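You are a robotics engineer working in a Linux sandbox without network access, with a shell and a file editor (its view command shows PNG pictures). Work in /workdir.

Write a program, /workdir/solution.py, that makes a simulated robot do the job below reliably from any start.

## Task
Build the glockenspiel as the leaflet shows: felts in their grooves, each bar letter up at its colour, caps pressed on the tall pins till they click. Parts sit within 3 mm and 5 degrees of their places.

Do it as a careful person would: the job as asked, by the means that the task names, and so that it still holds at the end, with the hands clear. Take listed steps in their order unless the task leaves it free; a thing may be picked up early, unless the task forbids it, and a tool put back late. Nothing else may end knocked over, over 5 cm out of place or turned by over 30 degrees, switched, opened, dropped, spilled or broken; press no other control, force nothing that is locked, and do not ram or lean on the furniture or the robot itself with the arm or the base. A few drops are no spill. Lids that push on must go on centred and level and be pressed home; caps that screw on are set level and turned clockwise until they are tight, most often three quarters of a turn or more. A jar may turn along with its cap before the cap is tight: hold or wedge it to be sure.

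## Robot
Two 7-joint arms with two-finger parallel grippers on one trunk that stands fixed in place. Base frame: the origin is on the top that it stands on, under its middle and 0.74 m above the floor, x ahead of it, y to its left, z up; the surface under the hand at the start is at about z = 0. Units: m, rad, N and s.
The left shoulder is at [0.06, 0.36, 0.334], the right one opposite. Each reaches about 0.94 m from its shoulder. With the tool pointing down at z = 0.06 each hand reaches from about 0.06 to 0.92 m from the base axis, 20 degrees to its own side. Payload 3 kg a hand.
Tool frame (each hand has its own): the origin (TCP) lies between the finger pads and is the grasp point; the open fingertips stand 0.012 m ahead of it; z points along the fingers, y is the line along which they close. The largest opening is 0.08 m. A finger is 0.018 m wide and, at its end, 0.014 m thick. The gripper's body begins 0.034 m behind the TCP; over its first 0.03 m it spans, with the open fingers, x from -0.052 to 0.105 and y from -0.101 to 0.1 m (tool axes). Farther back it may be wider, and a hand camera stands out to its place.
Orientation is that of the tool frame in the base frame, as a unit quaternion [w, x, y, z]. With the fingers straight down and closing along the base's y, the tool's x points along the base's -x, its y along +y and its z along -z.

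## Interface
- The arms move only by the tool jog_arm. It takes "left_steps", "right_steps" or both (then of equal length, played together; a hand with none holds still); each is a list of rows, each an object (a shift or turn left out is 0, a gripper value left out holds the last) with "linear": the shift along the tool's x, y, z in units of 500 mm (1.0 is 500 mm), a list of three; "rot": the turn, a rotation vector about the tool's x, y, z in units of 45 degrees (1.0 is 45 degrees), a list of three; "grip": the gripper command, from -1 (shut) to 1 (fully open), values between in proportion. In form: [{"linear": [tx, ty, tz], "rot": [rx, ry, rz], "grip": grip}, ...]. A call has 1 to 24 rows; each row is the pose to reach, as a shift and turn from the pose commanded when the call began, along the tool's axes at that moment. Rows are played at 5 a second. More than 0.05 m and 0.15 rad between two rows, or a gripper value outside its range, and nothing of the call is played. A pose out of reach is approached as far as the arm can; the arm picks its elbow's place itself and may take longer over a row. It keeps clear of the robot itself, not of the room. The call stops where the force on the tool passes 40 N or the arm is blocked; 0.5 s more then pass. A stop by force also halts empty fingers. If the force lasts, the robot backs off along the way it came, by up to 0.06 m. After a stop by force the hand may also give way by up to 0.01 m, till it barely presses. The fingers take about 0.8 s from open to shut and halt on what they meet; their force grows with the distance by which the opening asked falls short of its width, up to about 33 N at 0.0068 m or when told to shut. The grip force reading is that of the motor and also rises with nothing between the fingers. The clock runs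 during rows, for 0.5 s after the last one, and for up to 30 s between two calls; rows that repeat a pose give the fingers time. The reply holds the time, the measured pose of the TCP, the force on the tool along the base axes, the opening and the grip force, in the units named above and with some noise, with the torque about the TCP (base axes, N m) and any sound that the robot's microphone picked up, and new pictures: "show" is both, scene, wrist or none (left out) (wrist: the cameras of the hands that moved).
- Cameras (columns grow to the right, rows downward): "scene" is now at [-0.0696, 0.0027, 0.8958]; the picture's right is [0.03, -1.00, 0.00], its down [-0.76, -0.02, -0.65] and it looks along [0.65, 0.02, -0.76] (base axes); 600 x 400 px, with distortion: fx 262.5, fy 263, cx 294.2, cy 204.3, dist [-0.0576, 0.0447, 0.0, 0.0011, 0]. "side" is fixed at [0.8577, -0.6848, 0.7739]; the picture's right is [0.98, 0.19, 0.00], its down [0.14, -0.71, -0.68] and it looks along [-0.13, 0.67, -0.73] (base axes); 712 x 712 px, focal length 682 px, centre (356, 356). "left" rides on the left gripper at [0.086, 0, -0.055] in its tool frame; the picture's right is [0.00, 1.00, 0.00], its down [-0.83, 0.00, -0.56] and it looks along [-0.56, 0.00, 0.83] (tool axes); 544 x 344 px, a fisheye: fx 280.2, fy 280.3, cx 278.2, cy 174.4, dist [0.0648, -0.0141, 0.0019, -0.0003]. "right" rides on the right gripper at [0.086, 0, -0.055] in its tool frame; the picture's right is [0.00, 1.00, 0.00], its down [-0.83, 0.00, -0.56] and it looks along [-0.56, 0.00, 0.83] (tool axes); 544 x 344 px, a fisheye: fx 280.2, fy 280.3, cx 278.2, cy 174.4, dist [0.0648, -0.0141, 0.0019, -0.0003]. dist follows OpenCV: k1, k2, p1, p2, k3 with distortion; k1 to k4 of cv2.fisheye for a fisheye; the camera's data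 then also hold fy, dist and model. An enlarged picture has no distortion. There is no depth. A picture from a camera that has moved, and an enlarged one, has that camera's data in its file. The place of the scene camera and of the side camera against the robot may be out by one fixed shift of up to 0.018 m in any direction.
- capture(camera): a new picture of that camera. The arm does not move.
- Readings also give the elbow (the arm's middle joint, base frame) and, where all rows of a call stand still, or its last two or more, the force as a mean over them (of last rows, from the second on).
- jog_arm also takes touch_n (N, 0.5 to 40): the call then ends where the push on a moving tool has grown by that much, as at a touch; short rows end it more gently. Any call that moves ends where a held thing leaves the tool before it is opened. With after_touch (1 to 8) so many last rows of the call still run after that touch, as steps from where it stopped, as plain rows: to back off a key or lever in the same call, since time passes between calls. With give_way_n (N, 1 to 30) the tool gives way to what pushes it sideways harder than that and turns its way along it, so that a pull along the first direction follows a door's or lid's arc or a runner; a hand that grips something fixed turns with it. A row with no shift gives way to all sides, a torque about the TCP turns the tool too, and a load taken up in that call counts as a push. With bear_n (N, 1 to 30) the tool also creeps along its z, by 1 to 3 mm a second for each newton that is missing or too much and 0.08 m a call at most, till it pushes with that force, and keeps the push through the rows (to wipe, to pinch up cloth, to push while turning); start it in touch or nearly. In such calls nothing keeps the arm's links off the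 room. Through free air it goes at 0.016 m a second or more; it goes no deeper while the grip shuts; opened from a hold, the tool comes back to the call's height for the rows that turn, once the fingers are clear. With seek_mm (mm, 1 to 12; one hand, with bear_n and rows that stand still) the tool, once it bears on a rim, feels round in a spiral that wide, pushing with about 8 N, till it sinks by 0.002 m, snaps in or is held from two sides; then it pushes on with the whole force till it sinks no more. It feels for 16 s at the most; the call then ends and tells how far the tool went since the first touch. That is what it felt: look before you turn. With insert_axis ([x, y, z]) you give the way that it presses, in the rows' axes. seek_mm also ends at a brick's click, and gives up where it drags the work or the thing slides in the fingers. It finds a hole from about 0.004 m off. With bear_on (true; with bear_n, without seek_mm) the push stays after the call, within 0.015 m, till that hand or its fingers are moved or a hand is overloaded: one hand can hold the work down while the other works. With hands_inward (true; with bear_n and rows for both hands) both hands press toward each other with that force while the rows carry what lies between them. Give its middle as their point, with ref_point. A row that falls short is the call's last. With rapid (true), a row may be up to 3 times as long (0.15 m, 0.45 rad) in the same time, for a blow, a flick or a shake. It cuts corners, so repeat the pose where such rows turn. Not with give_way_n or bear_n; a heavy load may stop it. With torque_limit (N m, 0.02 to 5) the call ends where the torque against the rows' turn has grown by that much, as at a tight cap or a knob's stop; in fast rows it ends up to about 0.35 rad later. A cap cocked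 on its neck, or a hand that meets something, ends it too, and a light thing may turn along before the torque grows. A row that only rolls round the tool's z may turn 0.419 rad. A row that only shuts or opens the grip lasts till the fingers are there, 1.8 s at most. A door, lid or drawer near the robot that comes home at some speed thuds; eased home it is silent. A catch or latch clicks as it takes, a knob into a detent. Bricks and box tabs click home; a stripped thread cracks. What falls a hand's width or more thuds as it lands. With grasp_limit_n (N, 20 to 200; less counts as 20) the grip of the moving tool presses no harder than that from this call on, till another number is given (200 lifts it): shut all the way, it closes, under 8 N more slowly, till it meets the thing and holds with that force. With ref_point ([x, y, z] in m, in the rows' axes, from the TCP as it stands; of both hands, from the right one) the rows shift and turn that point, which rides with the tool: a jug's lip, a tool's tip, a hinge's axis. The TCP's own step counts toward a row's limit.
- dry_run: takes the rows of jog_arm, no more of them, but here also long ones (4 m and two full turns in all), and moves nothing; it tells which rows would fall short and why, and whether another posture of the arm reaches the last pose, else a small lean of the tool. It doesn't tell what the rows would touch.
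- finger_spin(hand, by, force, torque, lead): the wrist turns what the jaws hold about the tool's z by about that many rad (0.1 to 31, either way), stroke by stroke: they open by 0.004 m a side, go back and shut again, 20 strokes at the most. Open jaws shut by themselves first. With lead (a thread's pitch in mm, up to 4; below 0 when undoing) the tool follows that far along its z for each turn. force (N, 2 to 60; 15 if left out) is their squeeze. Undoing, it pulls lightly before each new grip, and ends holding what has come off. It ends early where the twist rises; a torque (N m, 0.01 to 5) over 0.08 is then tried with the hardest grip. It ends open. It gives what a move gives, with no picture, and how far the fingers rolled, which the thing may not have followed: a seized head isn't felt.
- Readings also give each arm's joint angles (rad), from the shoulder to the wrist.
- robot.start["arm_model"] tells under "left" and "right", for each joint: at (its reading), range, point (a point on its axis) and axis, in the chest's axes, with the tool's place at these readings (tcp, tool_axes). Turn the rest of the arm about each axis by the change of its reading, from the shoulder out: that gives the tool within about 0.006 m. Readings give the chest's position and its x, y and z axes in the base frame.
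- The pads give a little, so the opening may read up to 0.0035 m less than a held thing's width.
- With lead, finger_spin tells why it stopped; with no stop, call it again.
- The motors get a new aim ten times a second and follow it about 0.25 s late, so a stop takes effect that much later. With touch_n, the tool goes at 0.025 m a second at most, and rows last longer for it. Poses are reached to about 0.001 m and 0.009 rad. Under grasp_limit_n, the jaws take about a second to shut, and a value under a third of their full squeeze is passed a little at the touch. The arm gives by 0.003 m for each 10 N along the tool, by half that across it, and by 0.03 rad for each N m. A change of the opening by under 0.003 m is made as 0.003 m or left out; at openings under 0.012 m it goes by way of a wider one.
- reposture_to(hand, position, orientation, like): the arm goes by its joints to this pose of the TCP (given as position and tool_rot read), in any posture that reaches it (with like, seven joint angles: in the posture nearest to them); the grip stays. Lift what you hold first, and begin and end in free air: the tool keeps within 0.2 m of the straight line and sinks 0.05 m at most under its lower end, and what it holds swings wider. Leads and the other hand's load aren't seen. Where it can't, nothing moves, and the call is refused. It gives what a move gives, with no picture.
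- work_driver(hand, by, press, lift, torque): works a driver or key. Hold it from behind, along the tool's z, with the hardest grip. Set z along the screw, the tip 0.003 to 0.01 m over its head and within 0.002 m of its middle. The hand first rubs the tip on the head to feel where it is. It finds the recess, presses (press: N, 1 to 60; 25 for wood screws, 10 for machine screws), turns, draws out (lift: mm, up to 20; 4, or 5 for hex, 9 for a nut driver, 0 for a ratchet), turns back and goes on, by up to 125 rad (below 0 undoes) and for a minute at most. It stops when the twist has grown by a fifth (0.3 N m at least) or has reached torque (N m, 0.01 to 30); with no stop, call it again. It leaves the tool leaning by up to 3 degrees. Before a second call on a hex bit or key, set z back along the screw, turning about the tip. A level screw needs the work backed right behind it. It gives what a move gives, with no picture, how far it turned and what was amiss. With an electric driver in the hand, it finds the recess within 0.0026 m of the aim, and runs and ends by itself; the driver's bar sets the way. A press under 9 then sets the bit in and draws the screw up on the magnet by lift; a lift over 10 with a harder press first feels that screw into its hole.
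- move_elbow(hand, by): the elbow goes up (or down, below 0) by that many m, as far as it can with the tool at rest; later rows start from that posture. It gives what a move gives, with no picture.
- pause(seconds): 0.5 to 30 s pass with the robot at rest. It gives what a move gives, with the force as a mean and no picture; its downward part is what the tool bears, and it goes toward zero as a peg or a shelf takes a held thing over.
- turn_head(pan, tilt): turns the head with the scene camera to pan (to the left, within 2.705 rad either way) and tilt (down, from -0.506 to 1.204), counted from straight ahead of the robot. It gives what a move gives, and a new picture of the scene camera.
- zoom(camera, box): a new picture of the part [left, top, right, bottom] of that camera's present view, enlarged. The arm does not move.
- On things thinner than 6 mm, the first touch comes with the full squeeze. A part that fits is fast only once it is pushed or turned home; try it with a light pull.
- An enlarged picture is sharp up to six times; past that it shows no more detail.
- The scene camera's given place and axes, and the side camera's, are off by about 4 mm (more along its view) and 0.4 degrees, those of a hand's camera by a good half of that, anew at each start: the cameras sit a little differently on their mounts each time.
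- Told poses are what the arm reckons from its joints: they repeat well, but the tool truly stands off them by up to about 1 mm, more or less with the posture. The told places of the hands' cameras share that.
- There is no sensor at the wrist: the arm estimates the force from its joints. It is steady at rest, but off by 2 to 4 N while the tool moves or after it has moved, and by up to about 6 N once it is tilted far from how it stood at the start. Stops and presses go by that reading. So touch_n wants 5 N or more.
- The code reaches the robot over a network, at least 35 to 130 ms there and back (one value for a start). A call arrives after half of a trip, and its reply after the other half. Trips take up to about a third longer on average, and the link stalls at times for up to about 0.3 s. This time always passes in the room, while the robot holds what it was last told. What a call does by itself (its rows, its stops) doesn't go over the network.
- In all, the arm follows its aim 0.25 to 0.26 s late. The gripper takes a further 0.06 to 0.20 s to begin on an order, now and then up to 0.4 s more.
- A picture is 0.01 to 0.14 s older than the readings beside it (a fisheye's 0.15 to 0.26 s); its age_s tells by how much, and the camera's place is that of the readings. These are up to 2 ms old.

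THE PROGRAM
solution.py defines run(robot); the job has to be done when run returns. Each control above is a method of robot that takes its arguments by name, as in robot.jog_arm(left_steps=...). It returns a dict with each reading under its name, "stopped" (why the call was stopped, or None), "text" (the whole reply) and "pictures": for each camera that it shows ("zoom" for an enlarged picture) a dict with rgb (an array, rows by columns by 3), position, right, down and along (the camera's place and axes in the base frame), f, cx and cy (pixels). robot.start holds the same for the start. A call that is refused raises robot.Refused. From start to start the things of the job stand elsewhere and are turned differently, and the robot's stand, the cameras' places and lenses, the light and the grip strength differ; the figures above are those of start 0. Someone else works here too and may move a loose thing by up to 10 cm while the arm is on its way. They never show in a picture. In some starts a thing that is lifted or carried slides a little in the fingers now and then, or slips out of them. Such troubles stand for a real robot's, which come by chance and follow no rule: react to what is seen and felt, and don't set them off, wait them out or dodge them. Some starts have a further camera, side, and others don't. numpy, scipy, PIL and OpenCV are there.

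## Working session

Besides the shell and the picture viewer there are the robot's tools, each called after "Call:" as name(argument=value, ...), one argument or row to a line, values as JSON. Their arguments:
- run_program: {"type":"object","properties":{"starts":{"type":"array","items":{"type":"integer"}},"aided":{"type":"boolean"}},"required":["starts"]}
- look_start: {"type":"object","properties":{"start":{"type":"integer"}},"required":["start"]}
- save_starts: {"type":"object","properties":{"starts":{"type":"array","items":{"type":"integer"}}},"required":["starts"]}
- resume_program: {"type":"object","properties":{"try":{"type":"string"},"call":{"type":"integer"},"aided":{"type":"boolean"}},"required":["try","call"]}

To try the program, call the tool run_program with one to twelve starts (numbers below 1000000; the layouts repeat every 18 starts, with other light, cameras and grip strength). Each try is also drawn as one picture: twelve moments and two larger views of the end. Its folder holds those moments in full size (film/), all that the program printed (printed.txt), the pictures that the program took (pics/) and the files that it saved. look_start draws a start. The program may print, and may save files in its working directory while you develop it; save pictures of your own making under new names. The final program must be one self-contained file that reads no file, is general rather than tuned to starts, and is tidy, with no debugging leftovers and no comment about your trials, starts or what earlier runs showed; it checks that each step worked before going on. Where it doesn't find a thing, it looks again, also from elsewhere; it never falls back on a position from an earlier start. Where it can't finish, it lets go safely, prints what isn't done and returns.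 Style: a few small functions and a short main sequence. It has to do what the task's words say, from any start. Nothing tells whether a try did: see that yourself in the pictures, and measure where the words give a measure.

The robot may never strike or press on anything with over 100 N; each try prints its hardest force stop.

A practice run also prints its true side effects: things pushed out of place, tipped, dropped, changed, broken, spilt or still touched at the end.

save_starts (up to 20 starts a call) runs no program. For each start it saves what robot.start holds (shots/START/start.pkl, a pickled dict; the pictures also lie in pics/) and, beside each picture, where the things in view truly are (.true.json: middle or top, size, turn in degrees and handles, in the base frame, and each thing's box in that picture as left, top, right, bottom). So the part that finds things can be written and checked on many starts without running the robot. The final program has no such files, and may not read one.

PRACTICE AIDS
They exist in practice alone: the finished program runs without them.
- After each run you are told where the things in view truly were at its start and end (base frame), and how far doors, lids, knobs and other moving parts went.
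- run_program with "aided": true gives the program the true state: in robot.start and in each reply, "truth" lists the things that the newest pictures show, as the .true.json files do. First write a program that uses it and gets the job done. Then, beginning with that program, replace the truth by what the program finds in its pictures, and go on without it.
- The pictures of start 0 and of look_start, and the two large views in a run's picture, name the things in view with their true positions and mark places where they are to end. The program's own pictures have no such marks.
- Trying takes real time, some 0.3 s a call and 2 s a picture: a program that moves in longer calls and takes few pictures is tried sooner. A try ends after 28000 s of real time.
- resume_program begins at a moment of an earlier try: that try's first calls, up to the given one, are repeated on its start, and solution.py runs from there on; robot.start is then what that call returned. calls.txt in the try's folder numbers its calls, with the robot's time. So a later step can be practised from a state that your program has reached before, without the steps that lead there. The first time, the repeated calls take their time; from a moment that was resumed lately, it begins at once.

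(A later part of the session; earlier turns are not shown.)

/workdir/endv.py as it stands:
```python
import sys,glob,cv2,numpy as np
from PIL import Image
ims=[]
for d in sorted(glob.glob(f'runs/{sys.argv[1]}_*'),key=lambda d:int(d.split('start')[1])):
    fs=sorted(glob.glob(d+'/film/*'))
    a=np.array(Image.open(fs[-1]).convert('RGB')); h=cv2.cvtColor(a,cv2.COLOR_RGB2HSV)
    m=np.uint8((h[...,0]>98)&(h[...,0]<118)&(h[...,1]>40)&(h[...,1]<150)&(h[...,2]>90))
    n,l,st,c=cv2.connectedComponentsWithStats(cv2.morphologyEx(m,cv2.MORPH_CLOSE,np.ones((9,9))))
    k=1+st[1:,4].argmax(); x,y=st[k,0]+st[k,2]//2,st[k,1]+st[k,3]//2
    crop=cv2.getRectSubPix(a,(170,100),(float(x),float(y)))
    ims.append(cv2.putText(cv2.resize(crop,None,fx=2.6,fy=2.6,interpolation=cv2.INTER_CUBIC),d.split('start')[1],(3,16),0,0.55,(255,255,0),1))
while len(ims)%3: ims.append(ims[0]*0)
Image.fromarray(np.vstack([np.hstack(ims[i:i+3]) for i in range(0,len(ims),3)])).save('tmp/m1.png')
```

View /workdir/tmp/m1.png

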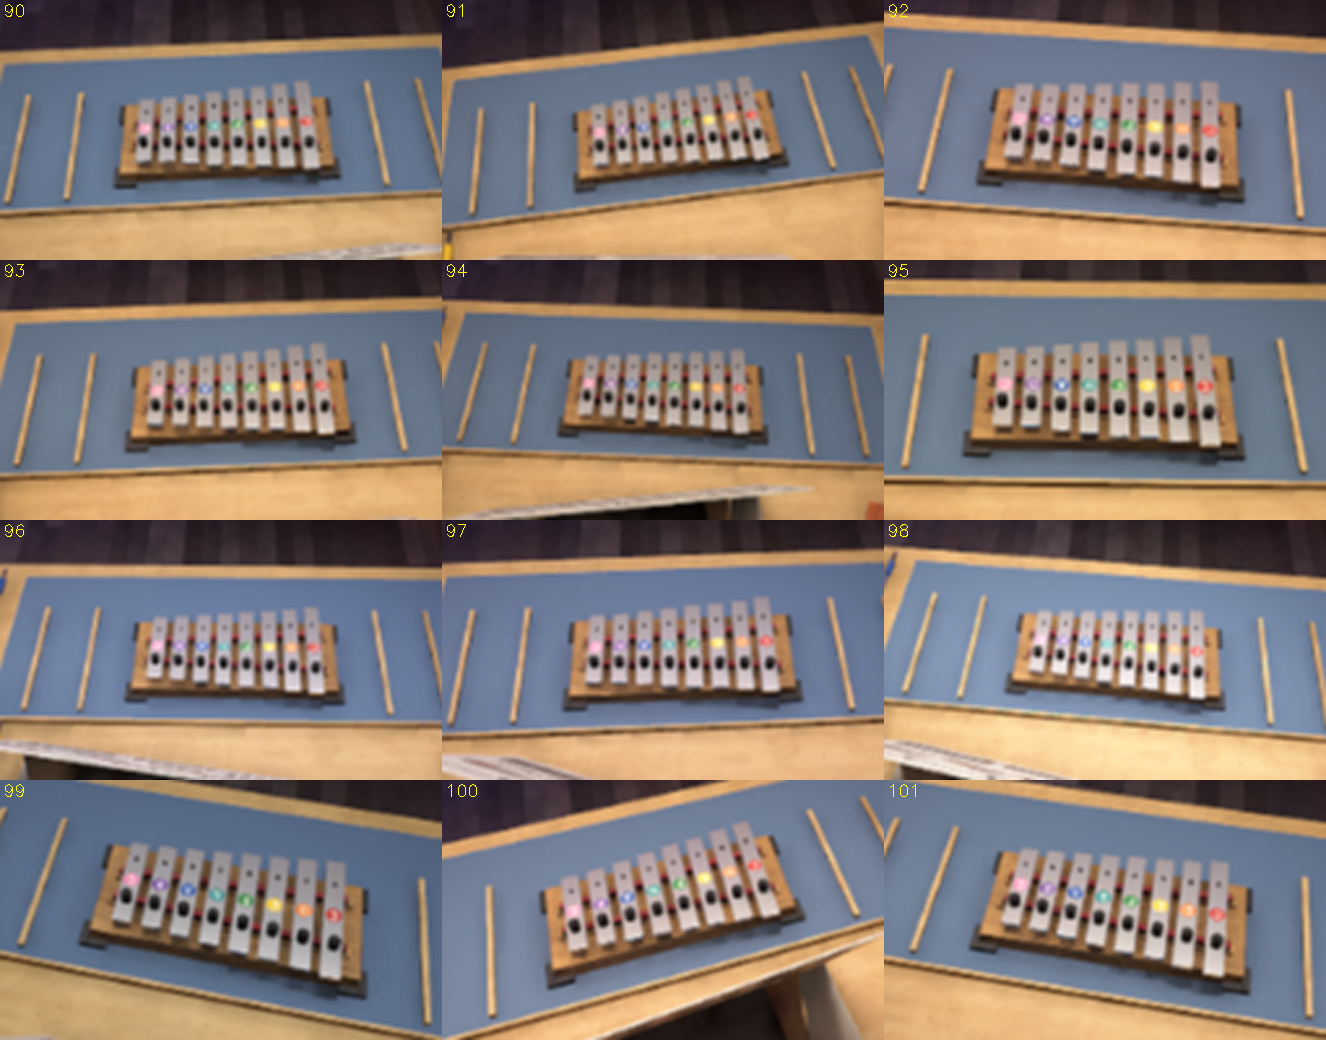

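Call:
run_program(
  starts=[102,103,104,105,106,107,120,121,122,123,124,125],
)

```text
start 102: the program ran to its end; ended at 1129 s after 570 calls; force stops 1, the hardest at 42 N; side effects: none; picture: runs/028_start102/film.png
truly, at the start (base frame, m): felt strip middle [0.722, 0.06, 0.019], turned 90.0 degrees; felt strip middle [0.773, 0.026, 0.019], turned 101.0 degrees; low c chime bar middle [0.63, -0.23, 0.024], turned 180.0 degrees; d chime bar middle [0.52, -0.23, 0.024], turned 180.0 degrees; e chime bar middle [0.685, -0.23, 0.024], turned 180.0 degrees; f chime bar middle [0.575, -0.23, 0.024], turned 180.0 degrees; g chime bar middle [0.63, 0.35, 0.024], turned 180.0 degrees; a chime bar middle [0.52, 0.35, 0.024], turned 180.0 degrees; b chime bar middle [0.685, 0.35, 0.024], turned 180.0 degrees; high c chime bar middle [0.575, 0.35, 0.024], turned 180.0 degrees; pin cap middle [0.758, -0.14, 0.021], turned -90.0 degrees; pin cap middle [0.793, -0.157, 0.019], turned 170.0 degrees; pin cap middle [0.798, -0.228, 0.019], turned -124.0 degrees; pin cap middle [0.795, -0.274, 0.019], turned -164.0 degrees; pin cap middle [0.814, 0.254, 0.007], turned -66.0 degrees; pin cap middle [0.816, 0.308, 0.007], turned -47.0 degrees
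truly, at the end (base frame, m): felt strip middle [0.566, 0.059, 0.045], turned 87.0 degrees; felt strip middle [0.623, 0.059, 0.045], turned 93.0 degrees; low c chime bar middle [0.594, -0.067, 0.055], turned 90.0 degrees; d chime bar middle [0.595, -0.03, 0.055], turned 90.0 degrees; e chime bar middle [0.595, 0.005, 0.055], turned 90.0 degrees; f chime bar middle [0.594, 0.042, 0.055], turned 90.0 degrees; g chime bar middle [0.595, 0.078, 0.055], turned 90.0 degrees; a chime bar middle [0.595, 0.114, 0.055], turned 90.0 degrees; b chime bar middle [0.595, 0.15, 0.055], turned 90.0 degrees; high c chime bar middle [0.595, 0.186, 0.055], turned 90.0 degrees; pin cap middle [0.553, 0.042, 0.071], turned -164.0 degrees; pin cap middle [0.548, -0.03, 0.071], turned -120.0 degrees; pin cap middle [0.551, 0.006, 0.071], turned 172.0 degrees; pin cap middle [0.546, -0.066, 0.071], turned -154.0 degrees; pin cap middle [0.557, 0.114, 0.071], turned 115.0 degrees; pin cap middle [0.561, 0.186, 0.071], turned 115.0 degrees

start 103: the program ran to its end; ended at 1108 s after 568 calls; force stops 0; side effects: none; picture: runs/028_start103/film.png
truly, at the start (base frame, m): felt strip middle [0.722, 0.01, 0.019], turned 90.0 degrees; felt strip middle [0.783, -0.002, 0.019], turned -95.0 degrees; low c chime bar middle [0.63, -0.28, 0.024], turned 180.0 degrees; d chime bar middle [0.52, -0.28, 0.024], turned 180.0 degrees; e chime bar middle [0.685, -0.28, 0.024], turned 180.0 degrees; f chime bar middle [0.575, -0.28, 0.024], turned 180.0 degrees; g chime bar middle [0.63, 0.3, 0.024], turned 180.0 degrees; a chime bar middle [0.52, 0.3, 0.024], turned 180.0 degrees; b chime bar middle [0.685, 0.3, 0.024], turned 180.0 degrees; high c chime bar middle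 [0.575, 0.3, 0.024], turned 180.0 degrees; pin cap middle [0.8, -0.194, 0.019], turned -177.0 degrees; pin cap middle [0.813, -0.265, 0.007], turned -129.0 degrees; pin cap middle [0.758, -0.29, 0.021], turned -90.0 degrees; pin cap middle [0.816, -0.371, 0.007], turned 7.0 degrees; pin cap middle [0.762, 0.229, 0.019], turned 162.0 degrees; pin cap middle [0.758, 0.26, 0.021], turned -90.0 degrees
truly, at the end (base frame, m): felt strip middle [0.567, 0.008, 0.045], turned 87.0 degrees; felt strip middle [0.623, 0.009, 0.045], turned -87.0 degrees; low c chime bar middle [0.595, -0.116, 0.055], turned 90.0 degrees; d chime bar middle [0.595, -0.08, 0.055], turned 90.0 degrees; e chime bar middle [0.595, -0.044, 0.055], turned 89.0 degrees; f chime bar middle [0.595, -0.009, 0.055], turned 89.0 degrees; g chime bar middle [0.595, 0.027, 0.055], turned 89.0 degrees; a chime bar middle [0.595, 0.064, 0.055], turned 90.0 degrees; b chime bar middle [0.595, 0.1, 0.055], turned 90.0 degrees; high c chime bar middle [0.596, 0.136, 0.055], turned 90.0 degrees; pin cap middle [0.549, -0.081, 0.071], turned -153.0 degrees; pin cap middle [0.546, -0.117, 0.071], turned 132.0 degrees; pin cap middle [0.551, -0.045, 0.071], turned -165.0 degrees; pin cap middle [0.553, -0.009, 0.071], turned 95.0 degrees; pin cap middle [0.557, 0.063, 0.071], turned 64.0 degrees; pin cap middle [0.561, 0.135, 0.071], turned -136.0 degrees
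the near felt: it has slipped out of the fingers; looking again
the cap of low C: it has slipped out of the fingers; looking again

start 104: the program ran to its end; ended at 1190 s after 608 calls; force stops 0; side effects: none; picture: runs/028_start104/film.png
truly, at the start (base frame, m): felt strip middle [0.722, 0.01, 0.019], turned 90.0 degrees; felt strip middle [0.769, 0.01, 0.019], turned 90.0 degrees; low c chime bar middle [0.63, -0.28, 0.024], turned 180.0 degrees; d chime bar middle [0.52, -0.28, 0.024], turned 180.0 degrees; e chime bar middle [0.685, -0.28, 0.024], turned 180.0 degrees; f chime bar middle [0.575, -0.28, 0.024], turned 180.0 degrees; g chime bar middle [0.63, 0.3, 0.024], turned 180.0 degrees; a chime bar middle [0.52, 0.3, 0.024], turned 180.0 degrees; b chime bar middle [0.685, 0.3, 0.024], turned 180.0 degrees; high c chime bar middle [0.575, 0.3, 0.024], turned 180.0 degrees; pin cap middle [0.779, -0.193, 0.019], turned 144.0 degrees; pin cap middle [0.73, -0.276, 0.019], turned -121.0 degrees; pin cap middle [0.784, -0.31, 0.019], turned -179.0 degrees; pin cap middle [0.719, -0.446, 0.007], turned -104.0 degrees; pin cap middle [0.758, 0.21, 0.021], turned -90.0 degrees; pin cap middle [0.808, 0.245, 0.007], turned 14.0 degrees
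truly, at the end (base frame, m): felt strip middle [0.566, 0.01, 0.045], turned 87.0 degrees; felt strip middle [0.623, 0.009, 0.045], turned 93.0 degrees; low c chime bar middle [0.594, -0.116, 0.055], turned 90.0 degrees; d chime bar middle [0.595, -0.08, 0.055], turned 90.0 degrees; e chime bar middle [0.595, -0.045, 0.055], turned 90.0 degrees; f chime bar middle [0.594, -0.008, 0.055], turned 90.0 degrees; g chime bar middle [0.595, 0.028, 0.055], turned 90.0 degrees; a chime bar middle [0.595, 0.064, 0.055], turned 90.0 degrees; b chime bar middle [0.595, 0.1, 0.055], turned 90.0 degrees; high c chime bar middle [0.595, 0.136, 0.055], turned 90.0 degrees; pin cap middle [0.552, -0.008, 0.071], turned -178.0 degrees; pin cap middle [0.546, -0.116, 0.071], turned -85.0 degrees; pin cap middle [0.55, -0.044, 0.071], turned -153.0 degrees; pin cap middle [0.548, -0.08, 0.071], turned 4.0 degrees; pin cap middle [0.556, 0.064, 0.071], turned -100.0 degrees; pin cap middle [0.56, 0.136, 0.071], turned 63.0 degrees
the cap of high C: the fingers shut to 0 mm; looking again
the cap of F: the fingers met something on their way; looking again

start 105: the program ran to its end; ended at 1161 s after 590 calls; force stops 0; side effects: none; picture: runs/028_start105/film.png
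truly, at the start (base frame, m): felt strip middle [0.721, 0.032, 0.019], turned -97.0 degrees; felt strip middle [0.769, 0.01, 0.019], turned 90.0 degrees; low c chime bar middle [0.63, -0.28, 0.024], turned 180.0 degrees; d chime bar middle [0.52, -0.28, 0.024], turned 180.0 degrees; e chime bar middle [0.685, -0.28, 0.024], turned 180.0 degrees; f chime bar middle [0.575, -0.28, 0.024], turned 180.0 degrees; g chime bar middle [0.63, 0.3, 0.024], turned 180.0 degrees; a chime bar middle [0.52, 0.3, 0.024], turned 180.0 degrees; b chime bar middle [0.685, 0.3, 0.024], turned 180.0 degrees; high c chime bar middle [0.575, 0.3, 0.024], turned 180.0 degrees; pin cap middle [0.728, -0.201, 0.019], turned -128.0 degrees; pin cap middle [0.798, -0.24, 0.019], turned 175.0 degrees; pin cap middle [0.822, -0.333, 0.007], turned 39.0 degrees; pin cap middle [0.747, -0.371, 0.019], turned 167.0 degrees; pin cap middle [0.821, 0.204, 0.007], turned 65.0 degrees; pin cap middle [0.818, 0.243, 0.007], turned -76.0 degrees
truly, at the end (base frame, m): felt strip middle [0.566, 0.009, 0.045], turned -93.0 degrees; felt strip middle [0.623, 0.011, 0.045], turned 93.0 degrees; low c chime bar middle [0.594, -0.115, 0.055], turned 90.0 degrees; d chime bar middle [0.594, -0.08, 0.055], turned 90.0 degrees; e chime bar middle [0.595, -0.044, 0.055], turned 90.0 degrees; f chime bar middle [0.595, -0.008, 0.055], turned 90.0 degrees; g chime bar middle [0.595, 0.029, 0.055], turned 90.0 degrees; a chime bar middle [0.595, 0.065, 0.055], turned 90.0 degrees; b chime bar middle [0.595, 0.1, 0.055], turned 90.0 degrees; high c chime bar middle [0.595, 0.136, 0.055], turned 89.0 degrees; pin cap middle [0.551, -0.044, 0.071], turned -122.0 degrees; pin cap middle [0.553, -0.008, 0.071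], turned -123.0 degrees; pin cap middle [0.547, -0.116, 0.071], turned -25.0 degrees; pin cap middle [0.549, -0.08, 0.071], turned -123.0 degrees; pin cap middle [0.557, 0.064, 0.071], turned 148.0 degrees; pin cap middle [0.555, 0.028, 0.071], turned -34.0 degrees

start 106: the program ran to its end; ended at 1243 s after 621 calls; force stops 0; side effects: none; picture: runs/028_start106/film.png
truly, at the start (base frame, m): felt strip middle [0.722, 0.01, 0.019], turned 90.0 degrees; felt strip middle [0.788, 0.011, 0.019], turned -90.0 degrees; low c chime bar middle [0.63, -0.28, 0.024], turned -180.0 degrees; d chime bar middle [0.52, -0.28, 0.024], turned -180.0 degrees; e chime bar middle [0.685, -0.28, 0.024], turned 180.0 degrees; f chime bar middle [0.575, -0.28, 0.024], turned -180.0 degrees; g chime bar middle [0.63, 0.3, 0.024], turned -180.0 degrees; a chime bar middle [0.52, 0.3, 0.024], turned -180.0 degrees; b chime bar middle [0.685, 0.3, 0.024], turned -180.0 degrees; high c chime bar middle [0.575, 0.3, 0.024], turned -180.0 degrees; pin cap middle [0.729, -0.214, 0.019], turned -89.0 degrees; pin cap middle [0.724, -0.27, 0.019], turned 166.0 degrees; pin cap middle [0.737, -0.311, 0.019], turned 11.0 degrees; pin cap middle [0.762, -0.405, 0.007], turned 165.0 degrees; pin cap middle [0.818, 0.231, 0.007], turned 153.0 degrees; pin cap middle [0.785, 0.279, 0.019], turned 123.0 degrees
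truly, at the end (base frame, m): felt strip middle [0.566, 0.008, 0.045], turned 87.0 degrees; felt strip middle [0.623, 0.009, 0.045], turned -87.0 degrees; low c chime bar middle [0.594, -0.116, 0.055], turned 91.0 degrees; d chime bar middle [0.595, -0.081, 0.055], turned 90.0 degrees; e chime bar middle [0.594, -0.044, 0.055], turned 90.0 degrees; f chime bar middle [0.595, -0.009, 0.055], turned 90.0 degrees; g chime bar middle [0.594, 0.028, 0.055], turned 90.0 degrees; a chime bar middle [0.595, 0.064, 0.055], turned 90.0 degrees; b chime bar middle [0.595, 0.099, 0.055], turned 90.0 degrees; high c chime bar middle [0.595, 0.136, 0.055], turned 90.0 degrees; pin cap middle [0.55, -0.045, 0.071], turned -122.0 degrees; pin cap middle [0.548, -0.081, 0.071], turned -158.0 degrees; pin cap middle [0.546, -0.117, 0.071], turned -180.0 degrees; pin cap middle [0.552, -0.009, 0.071], turned -121.0 degrees; pin cap middle [0.554, 0.027, 0.071], turned 154.0 degrees; pin cap middle [0.556, 0.063, 0.071], turned 65.0 degrees
bar E: the fingers met something on their way; looking again
bar F: it has slipped out of the fingers; looking again
the cap of high C: it has slipped out of the fingers; looking again

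start 107: the program ran to its end; ended at 1202 s after 616 calls; force stops 0; side effects: none; picture: runs/028_start107/film.png
truly, at the start (base frame, m): felt strip middle [0.722, 0.01, 0.019], turned 90.0 degrees; felt strip middle [0.769, 0.01, 0.019], turned 90.0 degrees; low c chime bar middle [0.63, -0.28, 0.024], turned 180.0 degrees; d chime bar middle [0.52, -0.28, 0.024], turned 180.0 degrees; e chime bar middle [0.685, -0.28, 0.024], turned 180.0 degrees; f chime bar middle [0.575, -0.28, 0.024], turned 180.0 degrees; g chime bar middle [0.63, 0.3, 0.024], turned 180.0 degrees; a chime bar middle [0.52, 0.3, 0.024], turned 180.0 degrees; b chime bar middle [0.685, 0.3, 0.024], turned 180.0 degrees; high c chime bar middle [0.575, 0.3, 0.024], turned 180.0 degrees; pin cap middle [0.816, -0.184, 0.007], turned 25.0 degrees; pin cap middle [0.837, -0.287, 0.007], turned 134.0 degrees; pin cap middle [0.745, -0.297, 0.019], turned -134.0 degrees; pin cap middle [0.745, -0.408, 0.007], turned -59.0 degrees; pin cap middle [0.758, 0.21, 0.021], turned -90.0 degrees; pin cap middle [0.779, 0.254, 0.019], turned 152.0 degrees
truly, at the end (base frame, m): felt strip middle [0.567, 0.01, 0.045], turned 87.0 degrees; felt strip middle [0.623, 0.01, 0.045], turned 93.0 degrees; low c chime bar middle [0.594, -0.116, 0.055], turned 90.0 degrees; d chime bar middle [0.594, -0.08, 0.055], turned 90.0 degrees; e chime bar middle [0.595, -0.044, 0.055], turned 90.0 degrees; f chime bar middle [0.594, -0.008, 0.055], turned 90.0 degrees; g chime bar middle [0.595, 0.028, 0.055], turned 90.0 degrees; a chime bar middle [0.595, 0.064, 0.055], turned 90.0 degrees; b chime bar middle [0.595, 0.1, 0.055], turned 90.0 degrees; high c chime bar middle [0.595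, 0.136, 0.055], turned 90.0 degrees; pin cap middle [0.552, -0.008, 0.071], turned -157.0 degrees; pin cap middle [0.546, -0.116, 0.071], turned -157.0 degrees; pin cap middle [0.548, -0.08, 0.071], turned -69.0 degrees; pin cap middle [0.55, -0.044, 0.071], turned 151.0 degrees; pin cap middle [0.56, 0.136, 0.071], turned -119.0 degrees; pin cap middle [0.554, 0.028, 0.071], turned 94.0 degrees

start 120: the program ran to its end; ended at 1096 s after 562 calls; force stops 0; side effects: none; picture: runs/028_start120/film.png
truly, at the start (base frame, m): felt strip middle [0.722, 0.06, 0.019], turned 90.0 degrees; felt strip middle [0.773, 0.026, 0.019], turned 101.0 degrees; low c chime bar middle [0.63, -0.23, 0.024], turned 180.0 degrees; d chime bar middle [0.52, -0.23, 0.024], turned 180.0 degrees; e chime bar middle [0.685, -0.23, 0.024], turned 180.0 degrees; f chime bar middle [0.575, -0.23, 0.024], turned 180.0 degrees; g chime bar middle [0.63, 0.35, 0.024], turned 180.0 degrees; a chime bar middle [0.52, 0.35, 0.024], turned 180.0 degrees; b chime bar middle [0.685, 0.35, 0.024], turned 180.0 degrees; high c chime bar middle [0.575, 0.35, 0.024], turned 180.0 degrees; pin cap middle [0.758, -0.14, 0.021], turned -90.0 degrees; pin cap middle [0.793, -0.157, 0.019], turned 170.0 degrees; pin cap middle [0.798, -0.228, 0.019], turned -124.0 degrees; pin cap middle [0.795, -0.274, 0.019], turned -164.0 degrees; pin cap middle [0.814, 0.254, 0.007], turned -66.0 degrees; pin cap middle [0.816, 0.308, 0.007], turned -47.0 degrees
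truly, at the end (base frame, m): felt strip middle [0.566, 0.06, 0.045], turned 87.0 degrees; felt strip middle [0.623, 0.06, 0.045], turned 93.0 degrees; low c chime bar middle [0.595, -0.066, 0.055], turned 91.0 degrees; d chime bar middle [0.595, -0.03, 0.055], turned 90.0 degrees; e chime bar middle [0.595, 0.006, 0.055], turned 90.0 degrees; f chime bar middle [0.595, 0.042, 0.055], turned 90.0 degrees; g chime bar middle [0.594, 0.078, 0.055], turned 90.0 degrees; a chime bar middle [0.595, 0.114, 0.055], turned 90.0 degrees; b chime bar middle [0.595, 0.15, 0.055], turned 90.0 degrees; high c chime bar middle [0.595, 0.186, 0.055], turned 90.0 degrees; pin cap middle [0.552, 0.042, 0.071], turned -90.0 degrees; pin cap middle [0.55, 0.006, 0.071], turned -153.0 degrees; pin cap middle [0.548, -0.03, 0.071], turned 144.0 degrees; pin cap middle [0.546, -0.066, 0.071], turned -124.0 degrees; pin cap middle [0.558, 0.15, 0.071], turned 129.0 degrees; pin cap middle [0.56, 0.186, 0.071], turned 100.0 degrees

start 121: the program ran to its end; ended at 1101 s after 559 calls; force stops 0; side effects: none; picture: runs/028_start121/film.png
truly, at the start (base frame, m): felt strip middle [0.722, 0.01, 0.019], turned 90.0 degrees; felt strip middle [0.783, -0.002, 0.019], turned -95.0 degrees; low c chime bar middle [0.63, -0.28, 0.024], turned 180.0 degrees; d chime bar middle [0.52, -0.28, 0.024], turned 180.0 degrees; e chime bar middle [0.685, -0.28, 0.024], turned 180.0 degrees; f chime bar middle [0.575, -0.28, 0.024], turned 180.0 degrees; g chime bar middle [0.63, 0.3, 0.024], turned 180.0 degrees; a chime bar middle [0.52, 0.3, 0.024], turned 180.0 degrees; b chime bar middle [0.685, 0.3, 0.024], turned 180.0 degrees; high c chime bar middle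 [0.575, 0.3, 0.024], turned 180.0 degrees; pin cap middle [0.8, -0.194, 0.019], turned -177.0 degrees; pin cap middle [0.813, -0.265, 0.007], turned -128.0 degrees; pin cap middle [0.758, -0.29, 0.021], turned -90.0 degrees; pin cap middle [0.816, -0.37, 0.007], turned 7.0 degrees; pin cap middle [0.761, 0.23, 0.019], turned 162.0 degrees; pin cap middle [0.758, 0.26, 0.021], turned -90.0 degrees
truly, at the end (base frame, m): felt strip middle [0.567, 0.009, 0.045], turned 87.0 degrees; felt strip middle [0.623, 0.009, 0.045], turned -87.0 degrees; low c chime bar middle [0.595, -0.116, 0.055], turned 90.0 degrees; d chime bar middle [0.595, -0.08, 0.055], turned 90.0 degrees; e chime bar middle [0.595, -0.045, 0.055], turned 90.0 degrees; f chime bar middle [0.595, -0.008, 0.055], turned 89.0 degrees; g chime bar middle [0.595, 0.028, 0.055], turned 90.0 degrees; a chime bar middle [0.595, 0.064, 0.055], turned 90.0 degrees; b chime bar middle [0.595, 0.099, 0.055], turned 90.0 degrees; high c chime bar middle [0.595, 0.135, 0.055], turned 90.0 degrees; pin cap middle [0.548, -0.08, 0.071], turned -106.0 degrees; pin cap middle [0.546, -0.116, 0.071], turned -174.0 degrees; pin cap middle [0.55, -0.044, 0.071], turned -90.0 degrees; pin cap middle [0.552, -0.008, 0.071], turned 110.0 degrees; pin cap middle [0.554, 0.028, 0.071], turned 93.0 degrees; pin cap middle [0.56, 0.136, 0.071], turned -136.0 degrees
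the far felt: the fingers shut to 0 mm; looking again
bar F: it has slipped out of the fingers; looking again

start 122: the program ran to its end; ended at 1157 s after 607 calls; force stops 0; side effects: none; picture: runs/028_start122/film.png
truly, at the start (base frame, m): felt strip middle [0.722, 0.01, 0.019], turned 90.0 degrees; felt strip middle [0.769, 0.01, 0.019], turned 90.0 degrees; low c chime bar middle [0.63, -0.28, 0.024], turned -180.0 degrees; d chime bar middle [0.52, -0.28, 0.024], turned -180.0 degrees; e chime bar middle [0.685, -0.28, 0.024], turned 180.0 degrees; f chime bar middle [0.575, -0.28, 0.024], turned -180.0 degrees; g chime bar middle [0.63, 0.3, 0.024], turned -180.0 degrees; a chime bar middle [0.52, 0.3, 0.024], turned -180.0 degrees; b chime bar middle [0.685, 0.3, 0.024], turned -180.0 degrees; high c chime bar middle [0.575, 0.3, 0.024], turned -180.0 degrees; pin cap middle [0.779, -0.193, 0.019], turned 144.0 degrees; pin cap middle [0.73, -0.276, 0.019], turned -121.0 degrees; pin cap middle [0.784, -0.31, 0.019], turned -179.0 degrees; pin cap middle [0.719, -0.446, 0.007], turned -103.0 degrees; pin cap middle [0.758, 0.21, 0.021], turned -90.0 degrees; pin cap middle [0.808, 0.245, 0.007], turned 14.0 degrees
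truly, at the end (base frame, m): felt strip middle [0.565, 0.009, 0.045], turned 87.0 degrees; felt strip middle [0.623, 0.009, 0.045], turned 93.0 degrees; low c chime bar middle [0.594, -0.116, 0.055], turned 90.0 degrees; d chime bar middle [0.595, -0.08, 0.055], turned 90.0 degrees; e chime bar middle [0.594, -0.045, 0.055], turned 90.0 degrees; f chime bar middle [0.594, -0.008, 0.055], turned 90.0 degrees; g chime bar middle [0.595, 0.027, 0.055], turned 90.0 degrees; a chime bar middle [0.595, 0.064, 0.055], turned 90.0 degrees; b chime bar middle [0.595, 0.099, 0.055], turned 90.0 degrees; high c chime bar middle [0.594, 0.135, 0.055], turned 90.0 degrees; pin cap middle [0.552, -0.008, 0.071], turned -175.0 degrees; pin cap middle [0.546, -0.116, 0.071], turned -32.0 degrees; pin cap middle [0.55, -0.044, 0.071], turned -120.0 degrees; pin cap middle [0.548, -0.08, 0.071], turned 92.0 degrees; pin cap middle [0.56, 0.136, 0.071], turned -120.0 degrees; pin cap middle [0.554, 0.028, 0.071], turned 77.0 degrees
the cap of F: the fingers met something on their way; looking again

start 123: the program ran to its end; ended at 1196 s after 607 calls; force stops 0; side effects: none; picture: runs/028_start123/film.png
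truly, at the start (base frame, m): felt strip middle [0.721, 0.032, 0.019], turned -97.0 degrees; felt strip middle [0.769, 0.01, 0.019], turned 90.0 degrees; low c chime bar middle [0.63, -0.28, 0.024], turned 180.0 degrees; d chime bar middle [0.52, -0.28, 0.024], turned 180.0 degrees; e chime bar middle [0.685, -0.28, 0.024], turned 180.0 degrees; f chime bar middle [0.575, -0.28, 0.024], turned 180.0 degrees; g chime bar middle [0.63, 0.3, 0.024], turned 180.0 degrees; a chime bar middle [0.52, 0.3, 0.024], turned 180.0 degrees; b chime bar middle [0.685, 0.3, 0.024], turned 180.0 degrees; high c chime bar middle [0.575, 0.3, 0.024], turned 180.0 degrees; pin cap middle [0.728, -0.201, 0.019], turned -128.0 degrees; pin cap middle [0.798, -0.24, 0.019], turned 175.0 degrees; pin cap middle [0.822, -0.333, 0.007], turned 38.0 degrees; pin cap middle [0.746, -0.371, 0.019], turned 167.0 degrees; pin cap middle [0.821, 0.203, 0.007], turned 65.0 degrees; pin cap middle [0.818, 0.243, 0.007], turned -76.0 degrees
truly, at the end (base frame, m): felt strip middle [0.567, 0.009, 0.045], turned -93.0 degrees; felt strip middle [0.624, 0.009, 0.045], turned 93.0 degrees; low c chime bar middle [0.594, -0.117, 0.055], turned 90.0 degrees; d chime bar middle [0.595, -0.081, 0.055], turned 90.0 degrees; e chime bar middle [0.595, -0.044, 0.055], turned 90.0 degrees; f chime bar middle [0.595, -0.008, 0.055], turned 90.0 degrees; g chime bar middle [0.595, 0.028, 0.055], turned 90.0 degrees; a chime bar middle [0.595, 0.063, 0.055], turned 90.0 degrees; b chime bar middle [0.595, 0.1, 0.055], turned 90.0 degrees; high c chime bar middle [0.595, 0.136, 0.055], turned 90.0 degrees; pin cap middle [0.55, -0.044, 0.071], turned -155.0 degrees; pin cap middle [0.552, -0.008, 0.071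], turned -154.0 degrees; pin cap middle [0.546, -0.116, 0.071], turned -65.0 degrees; pin cap middle [0.548, -0.08, 0.071], turned -120.0 degrees; pin cap middle [0.557, 0.064, 0.071], turned 131.0 degrees; pin cap middle [0.559, 0.1, 0.071], turned -28.0 degrees

start 124: the program ran to its end; ended at 1143 s after 600 calls; force stops 0; side effects: none; picture: runs/028_start124/film.png
truly, at the start (base frame, m): felt strip middle [0.722, 0.01, 0.019], turned 90.0 degrees; felt strip middle [0.788, 0.011, 0.019], turned -90.0 degrees; low c chime bar middle [0.63, -0.28, 0.024], turned 180.0 degrees; d chime bar middle [0.52, -0.28, 0.024], turned 180.0 degrees; e chime bar middle [0.685, -0.28, 0.024], turned 180.0 degrees; f chime bar middle [0.575, -0.28, 0.024], turned 180.0 degrees; g chime bar middle [0.63, 0.3, 0.024], turned 180.0 degrees; a chime bar middle [0.52, 0.3, 0.024], turned 180.0 degrees; b chime bar middle [0.685, 0.3, 0.024], turned 180.0 degrees; high c chime bar middle [0.575, 0.3, 0.024], turned 180.0 degrees; pin cap middle [0.729, -0.214, 0.019], turned -89.0 degrees; pin cap middle [0.724, -0.27, 0.019], turned 166.0 degrees; pin cap middle [0.737, -0.311, 0.019], turned 11.0 degrees; pin cap middle [0.762, -0.405, 0.007], turned 165.0 degrees; pin cap middle [0.818, 0.231, 0.007], turned 153.0 degrees; pin cap middle [0.785, 0.278, 0.019], turned 123.0 degrees
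truly, at the end (base frame, m): felt strip middle [0.566, 0.01, 0.045], turned 87.0 degrees; felt strip middle [0.624, 0.009, 0.045], turned -87.0 degrees; low c chime bar middle [0.595, -0.116, 0.055], turned 90.0 degrees; d chime bar middle [0.595, -0.08, 0.055], turned 90.0 degrees; e chime bar middle [0.595, -0.045, 0.055], turned 90.0 degrees; f chime bar middle [0.595, -0.009, 0.055], turned 90.0 degrees; g chime bar middle [0.595, 0.028, 0.055], turned 90.0 degrees; a chime bar middle [0.595, 0.063, 0.055], turned 90.0 degrees; b chime bar middle [0.595, 0.099, 0.055], turned 90.0 degrees; high c chime bar middle [0.595, 0.136, 0.055], turned 90.0 degrees; pin cap middle [0.55, -0.044, 0.071], turned -122.0 degrees; pin cap middle [0.548, -0.08, 0.071], turned -176.0 degrees; pin cap middle [0.546, -0.116, 0.071], turned -176.0 degrees; pin cap middle [0.552, -0.008, 0.071], turned -122.0 degrees; pin cap middle [0.556, 0.064, 0.071], turned 55.0 degrees; pin cap middle [0.554, 0.028, 0.071], turned 98.0 degrees
bar E: the fingers met something on their way; looking again

start 125: the program ran to its end; ended at 1315 s after 653 calls; force stops 0; side effects: none; picture: runs/028_start125/film.png
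truly, at the start (base frame, m): felt strip middle [0.722, 0.01, 0.019], turned 90.0 degrees; felt strip middle [0.769, 0.01, 0.019], turned 90.0 degrees; low c chime bar middle [0.63, -0.28, 0.024], turned 180.0 degrees; d chime bar middle [0.52, -0.28, 0.024], turned 180.0 degrees; e chime bar middle [0.685, -0.28, 0.024], turned 180.0 degrees; f chime bar middle [0.575, -0.28, 0.024], turned 180.0 degrees; g chime bar middle [0.63, 0.3, 0.024], turned 180.0 degrees; a chime bar middle [0.52, 0.3, 0.024], turned 180.0 degrees; b chime bar middle [0.685, 0.3, 0.024], turned 180.0 degrees; high c chime bar middle [0.575, 0.3, 0.024], turned 180.0 degrees; pin cap middle [0.815, -0.185, 0.007], turned 25.0 degrees; pin cap middle [0.837, -0.288, 0.007], turned 134.0 degrees; pin cap middle [0.745, -0.297, 0.019], turned -134.0 degrees; pin cap middle [0.745, -0.408, 0.007], turned -59.0 degrees; pin cap middle [0.758, 0.21, 0.021], turned -90.0 degrees; pin cap middle [0.779, 0.254, 0.019], turned 152.0 degrees
truly, at the end (base frame, m): felt strip middle [0.566, 0.008, 0.045], turned 87.0 degrees; felt strip middle [0.622, 0.009, 0.045], turned 93.0 degrees; low c chime bar middle [0.595, -0.116, 0.055], turned 90.0 degrees; d chime bar middle [0.595, -0.081, 0.055], turned 90.0 degrees; e chime bar middle [0.595, -0.044, 0.055], turned 89.0 degrees; f chime bar middle [0.594, -0.009, 0.055], turned 90.0 degrees; g chime bar middle [0.595, 0.027, 0.055], turned 90.0 degrees; a chime bar middle [0.595, 0.063, 0.055], turned 90.0 degrees; b chime bar middle [0.595, 0.1, 0.055], turned 90.0 degrees; high c chime bar middle [0.595, 0.136, 0.055], turned 90.0 degrees; pin cap middle [0.55, -0.045, 0.071], turned -77.0 degrees; pin cap middle [0.546, -0.117, 0.071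], turned -45.0 degrees; pin cap middle [0.548, -0.081, 0.071], turned -97.0 degrees; pin cap middle [0.552, -0.009, 0.071], turned -150.0 degrees; pin cap middle [0.561, 0.135, 0.071], turned -118.0 degrees; pin cap middle [0.557, 0.063, 0.071], turned 25.0 degrees
```

```bash
cd /workdir && python3 endv.py 028; cat runs/027_*/printed.txt runs/028_*/printed.txt | sed 's/^[^:]*: //' | sort | uniq -c; cmp solution.py runs/028_start125/solution.py && cmp solution.py runs/027_start90/solution.py && echo same; grep -n "open(\|pickle\|truth\|import " solution.py
```

```text
      1 it has shifted in the fingers; looking again
      7 it has slipped out of the fingers; looking again
      6 the fingers met something on their way; looking again
      3 the fingers shut to 0 mm; looking again
same
7:import re
8:from contextlib import suppress
9:from copy import copy
10:from itertools import product
12:import cv2
13:import numpy as np
14:from numpy.linalg import inv, norm
15:from scipy.spatial.transform import Rotation
```

View /workdir/tmp/m1.png

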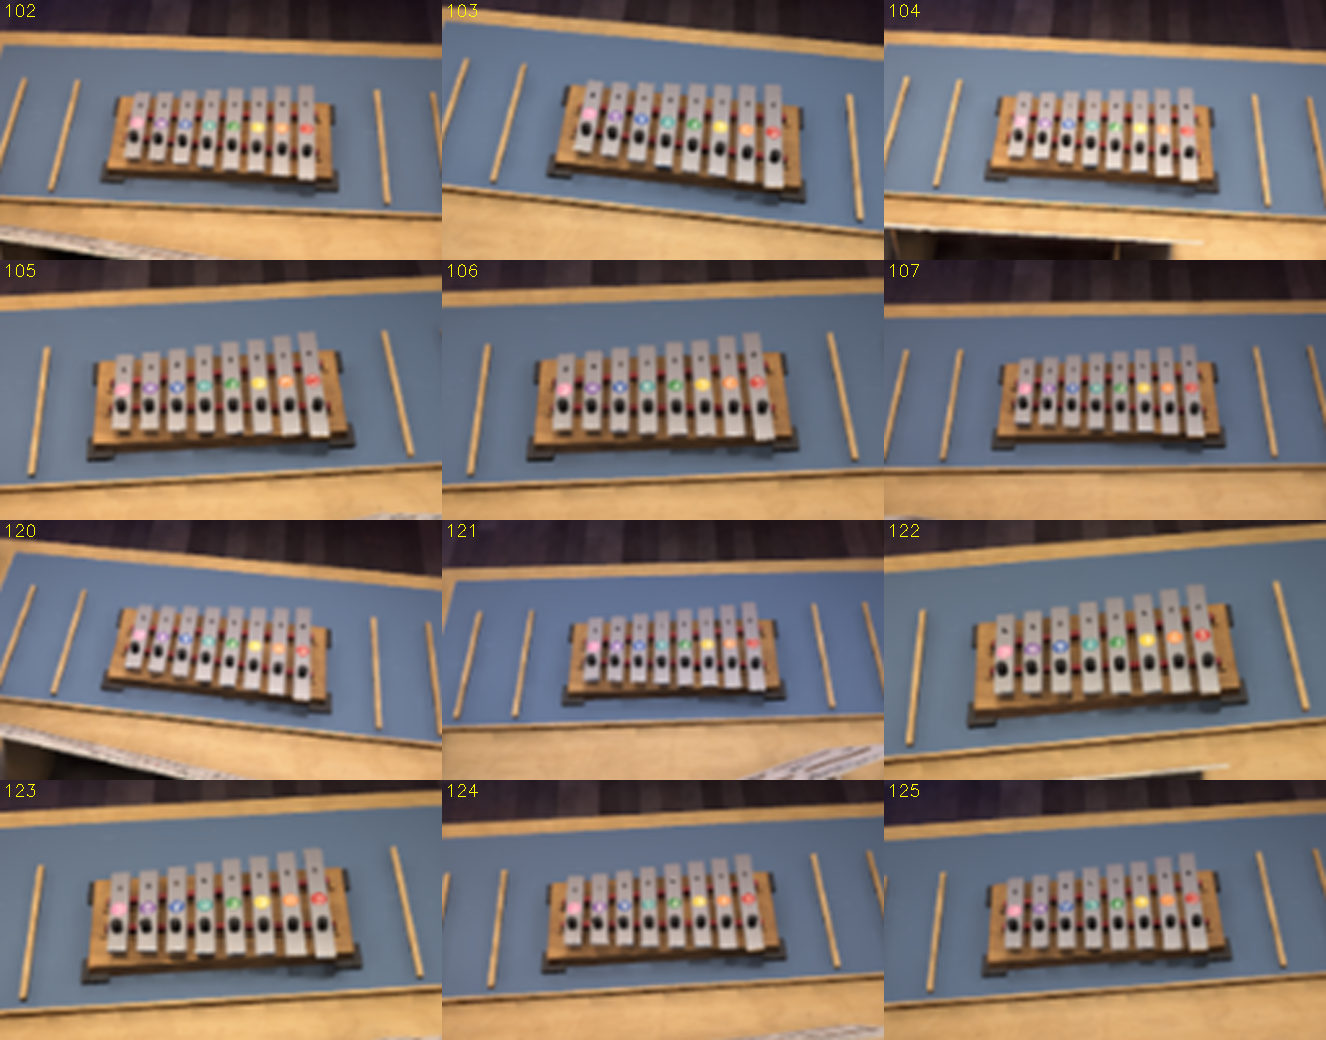

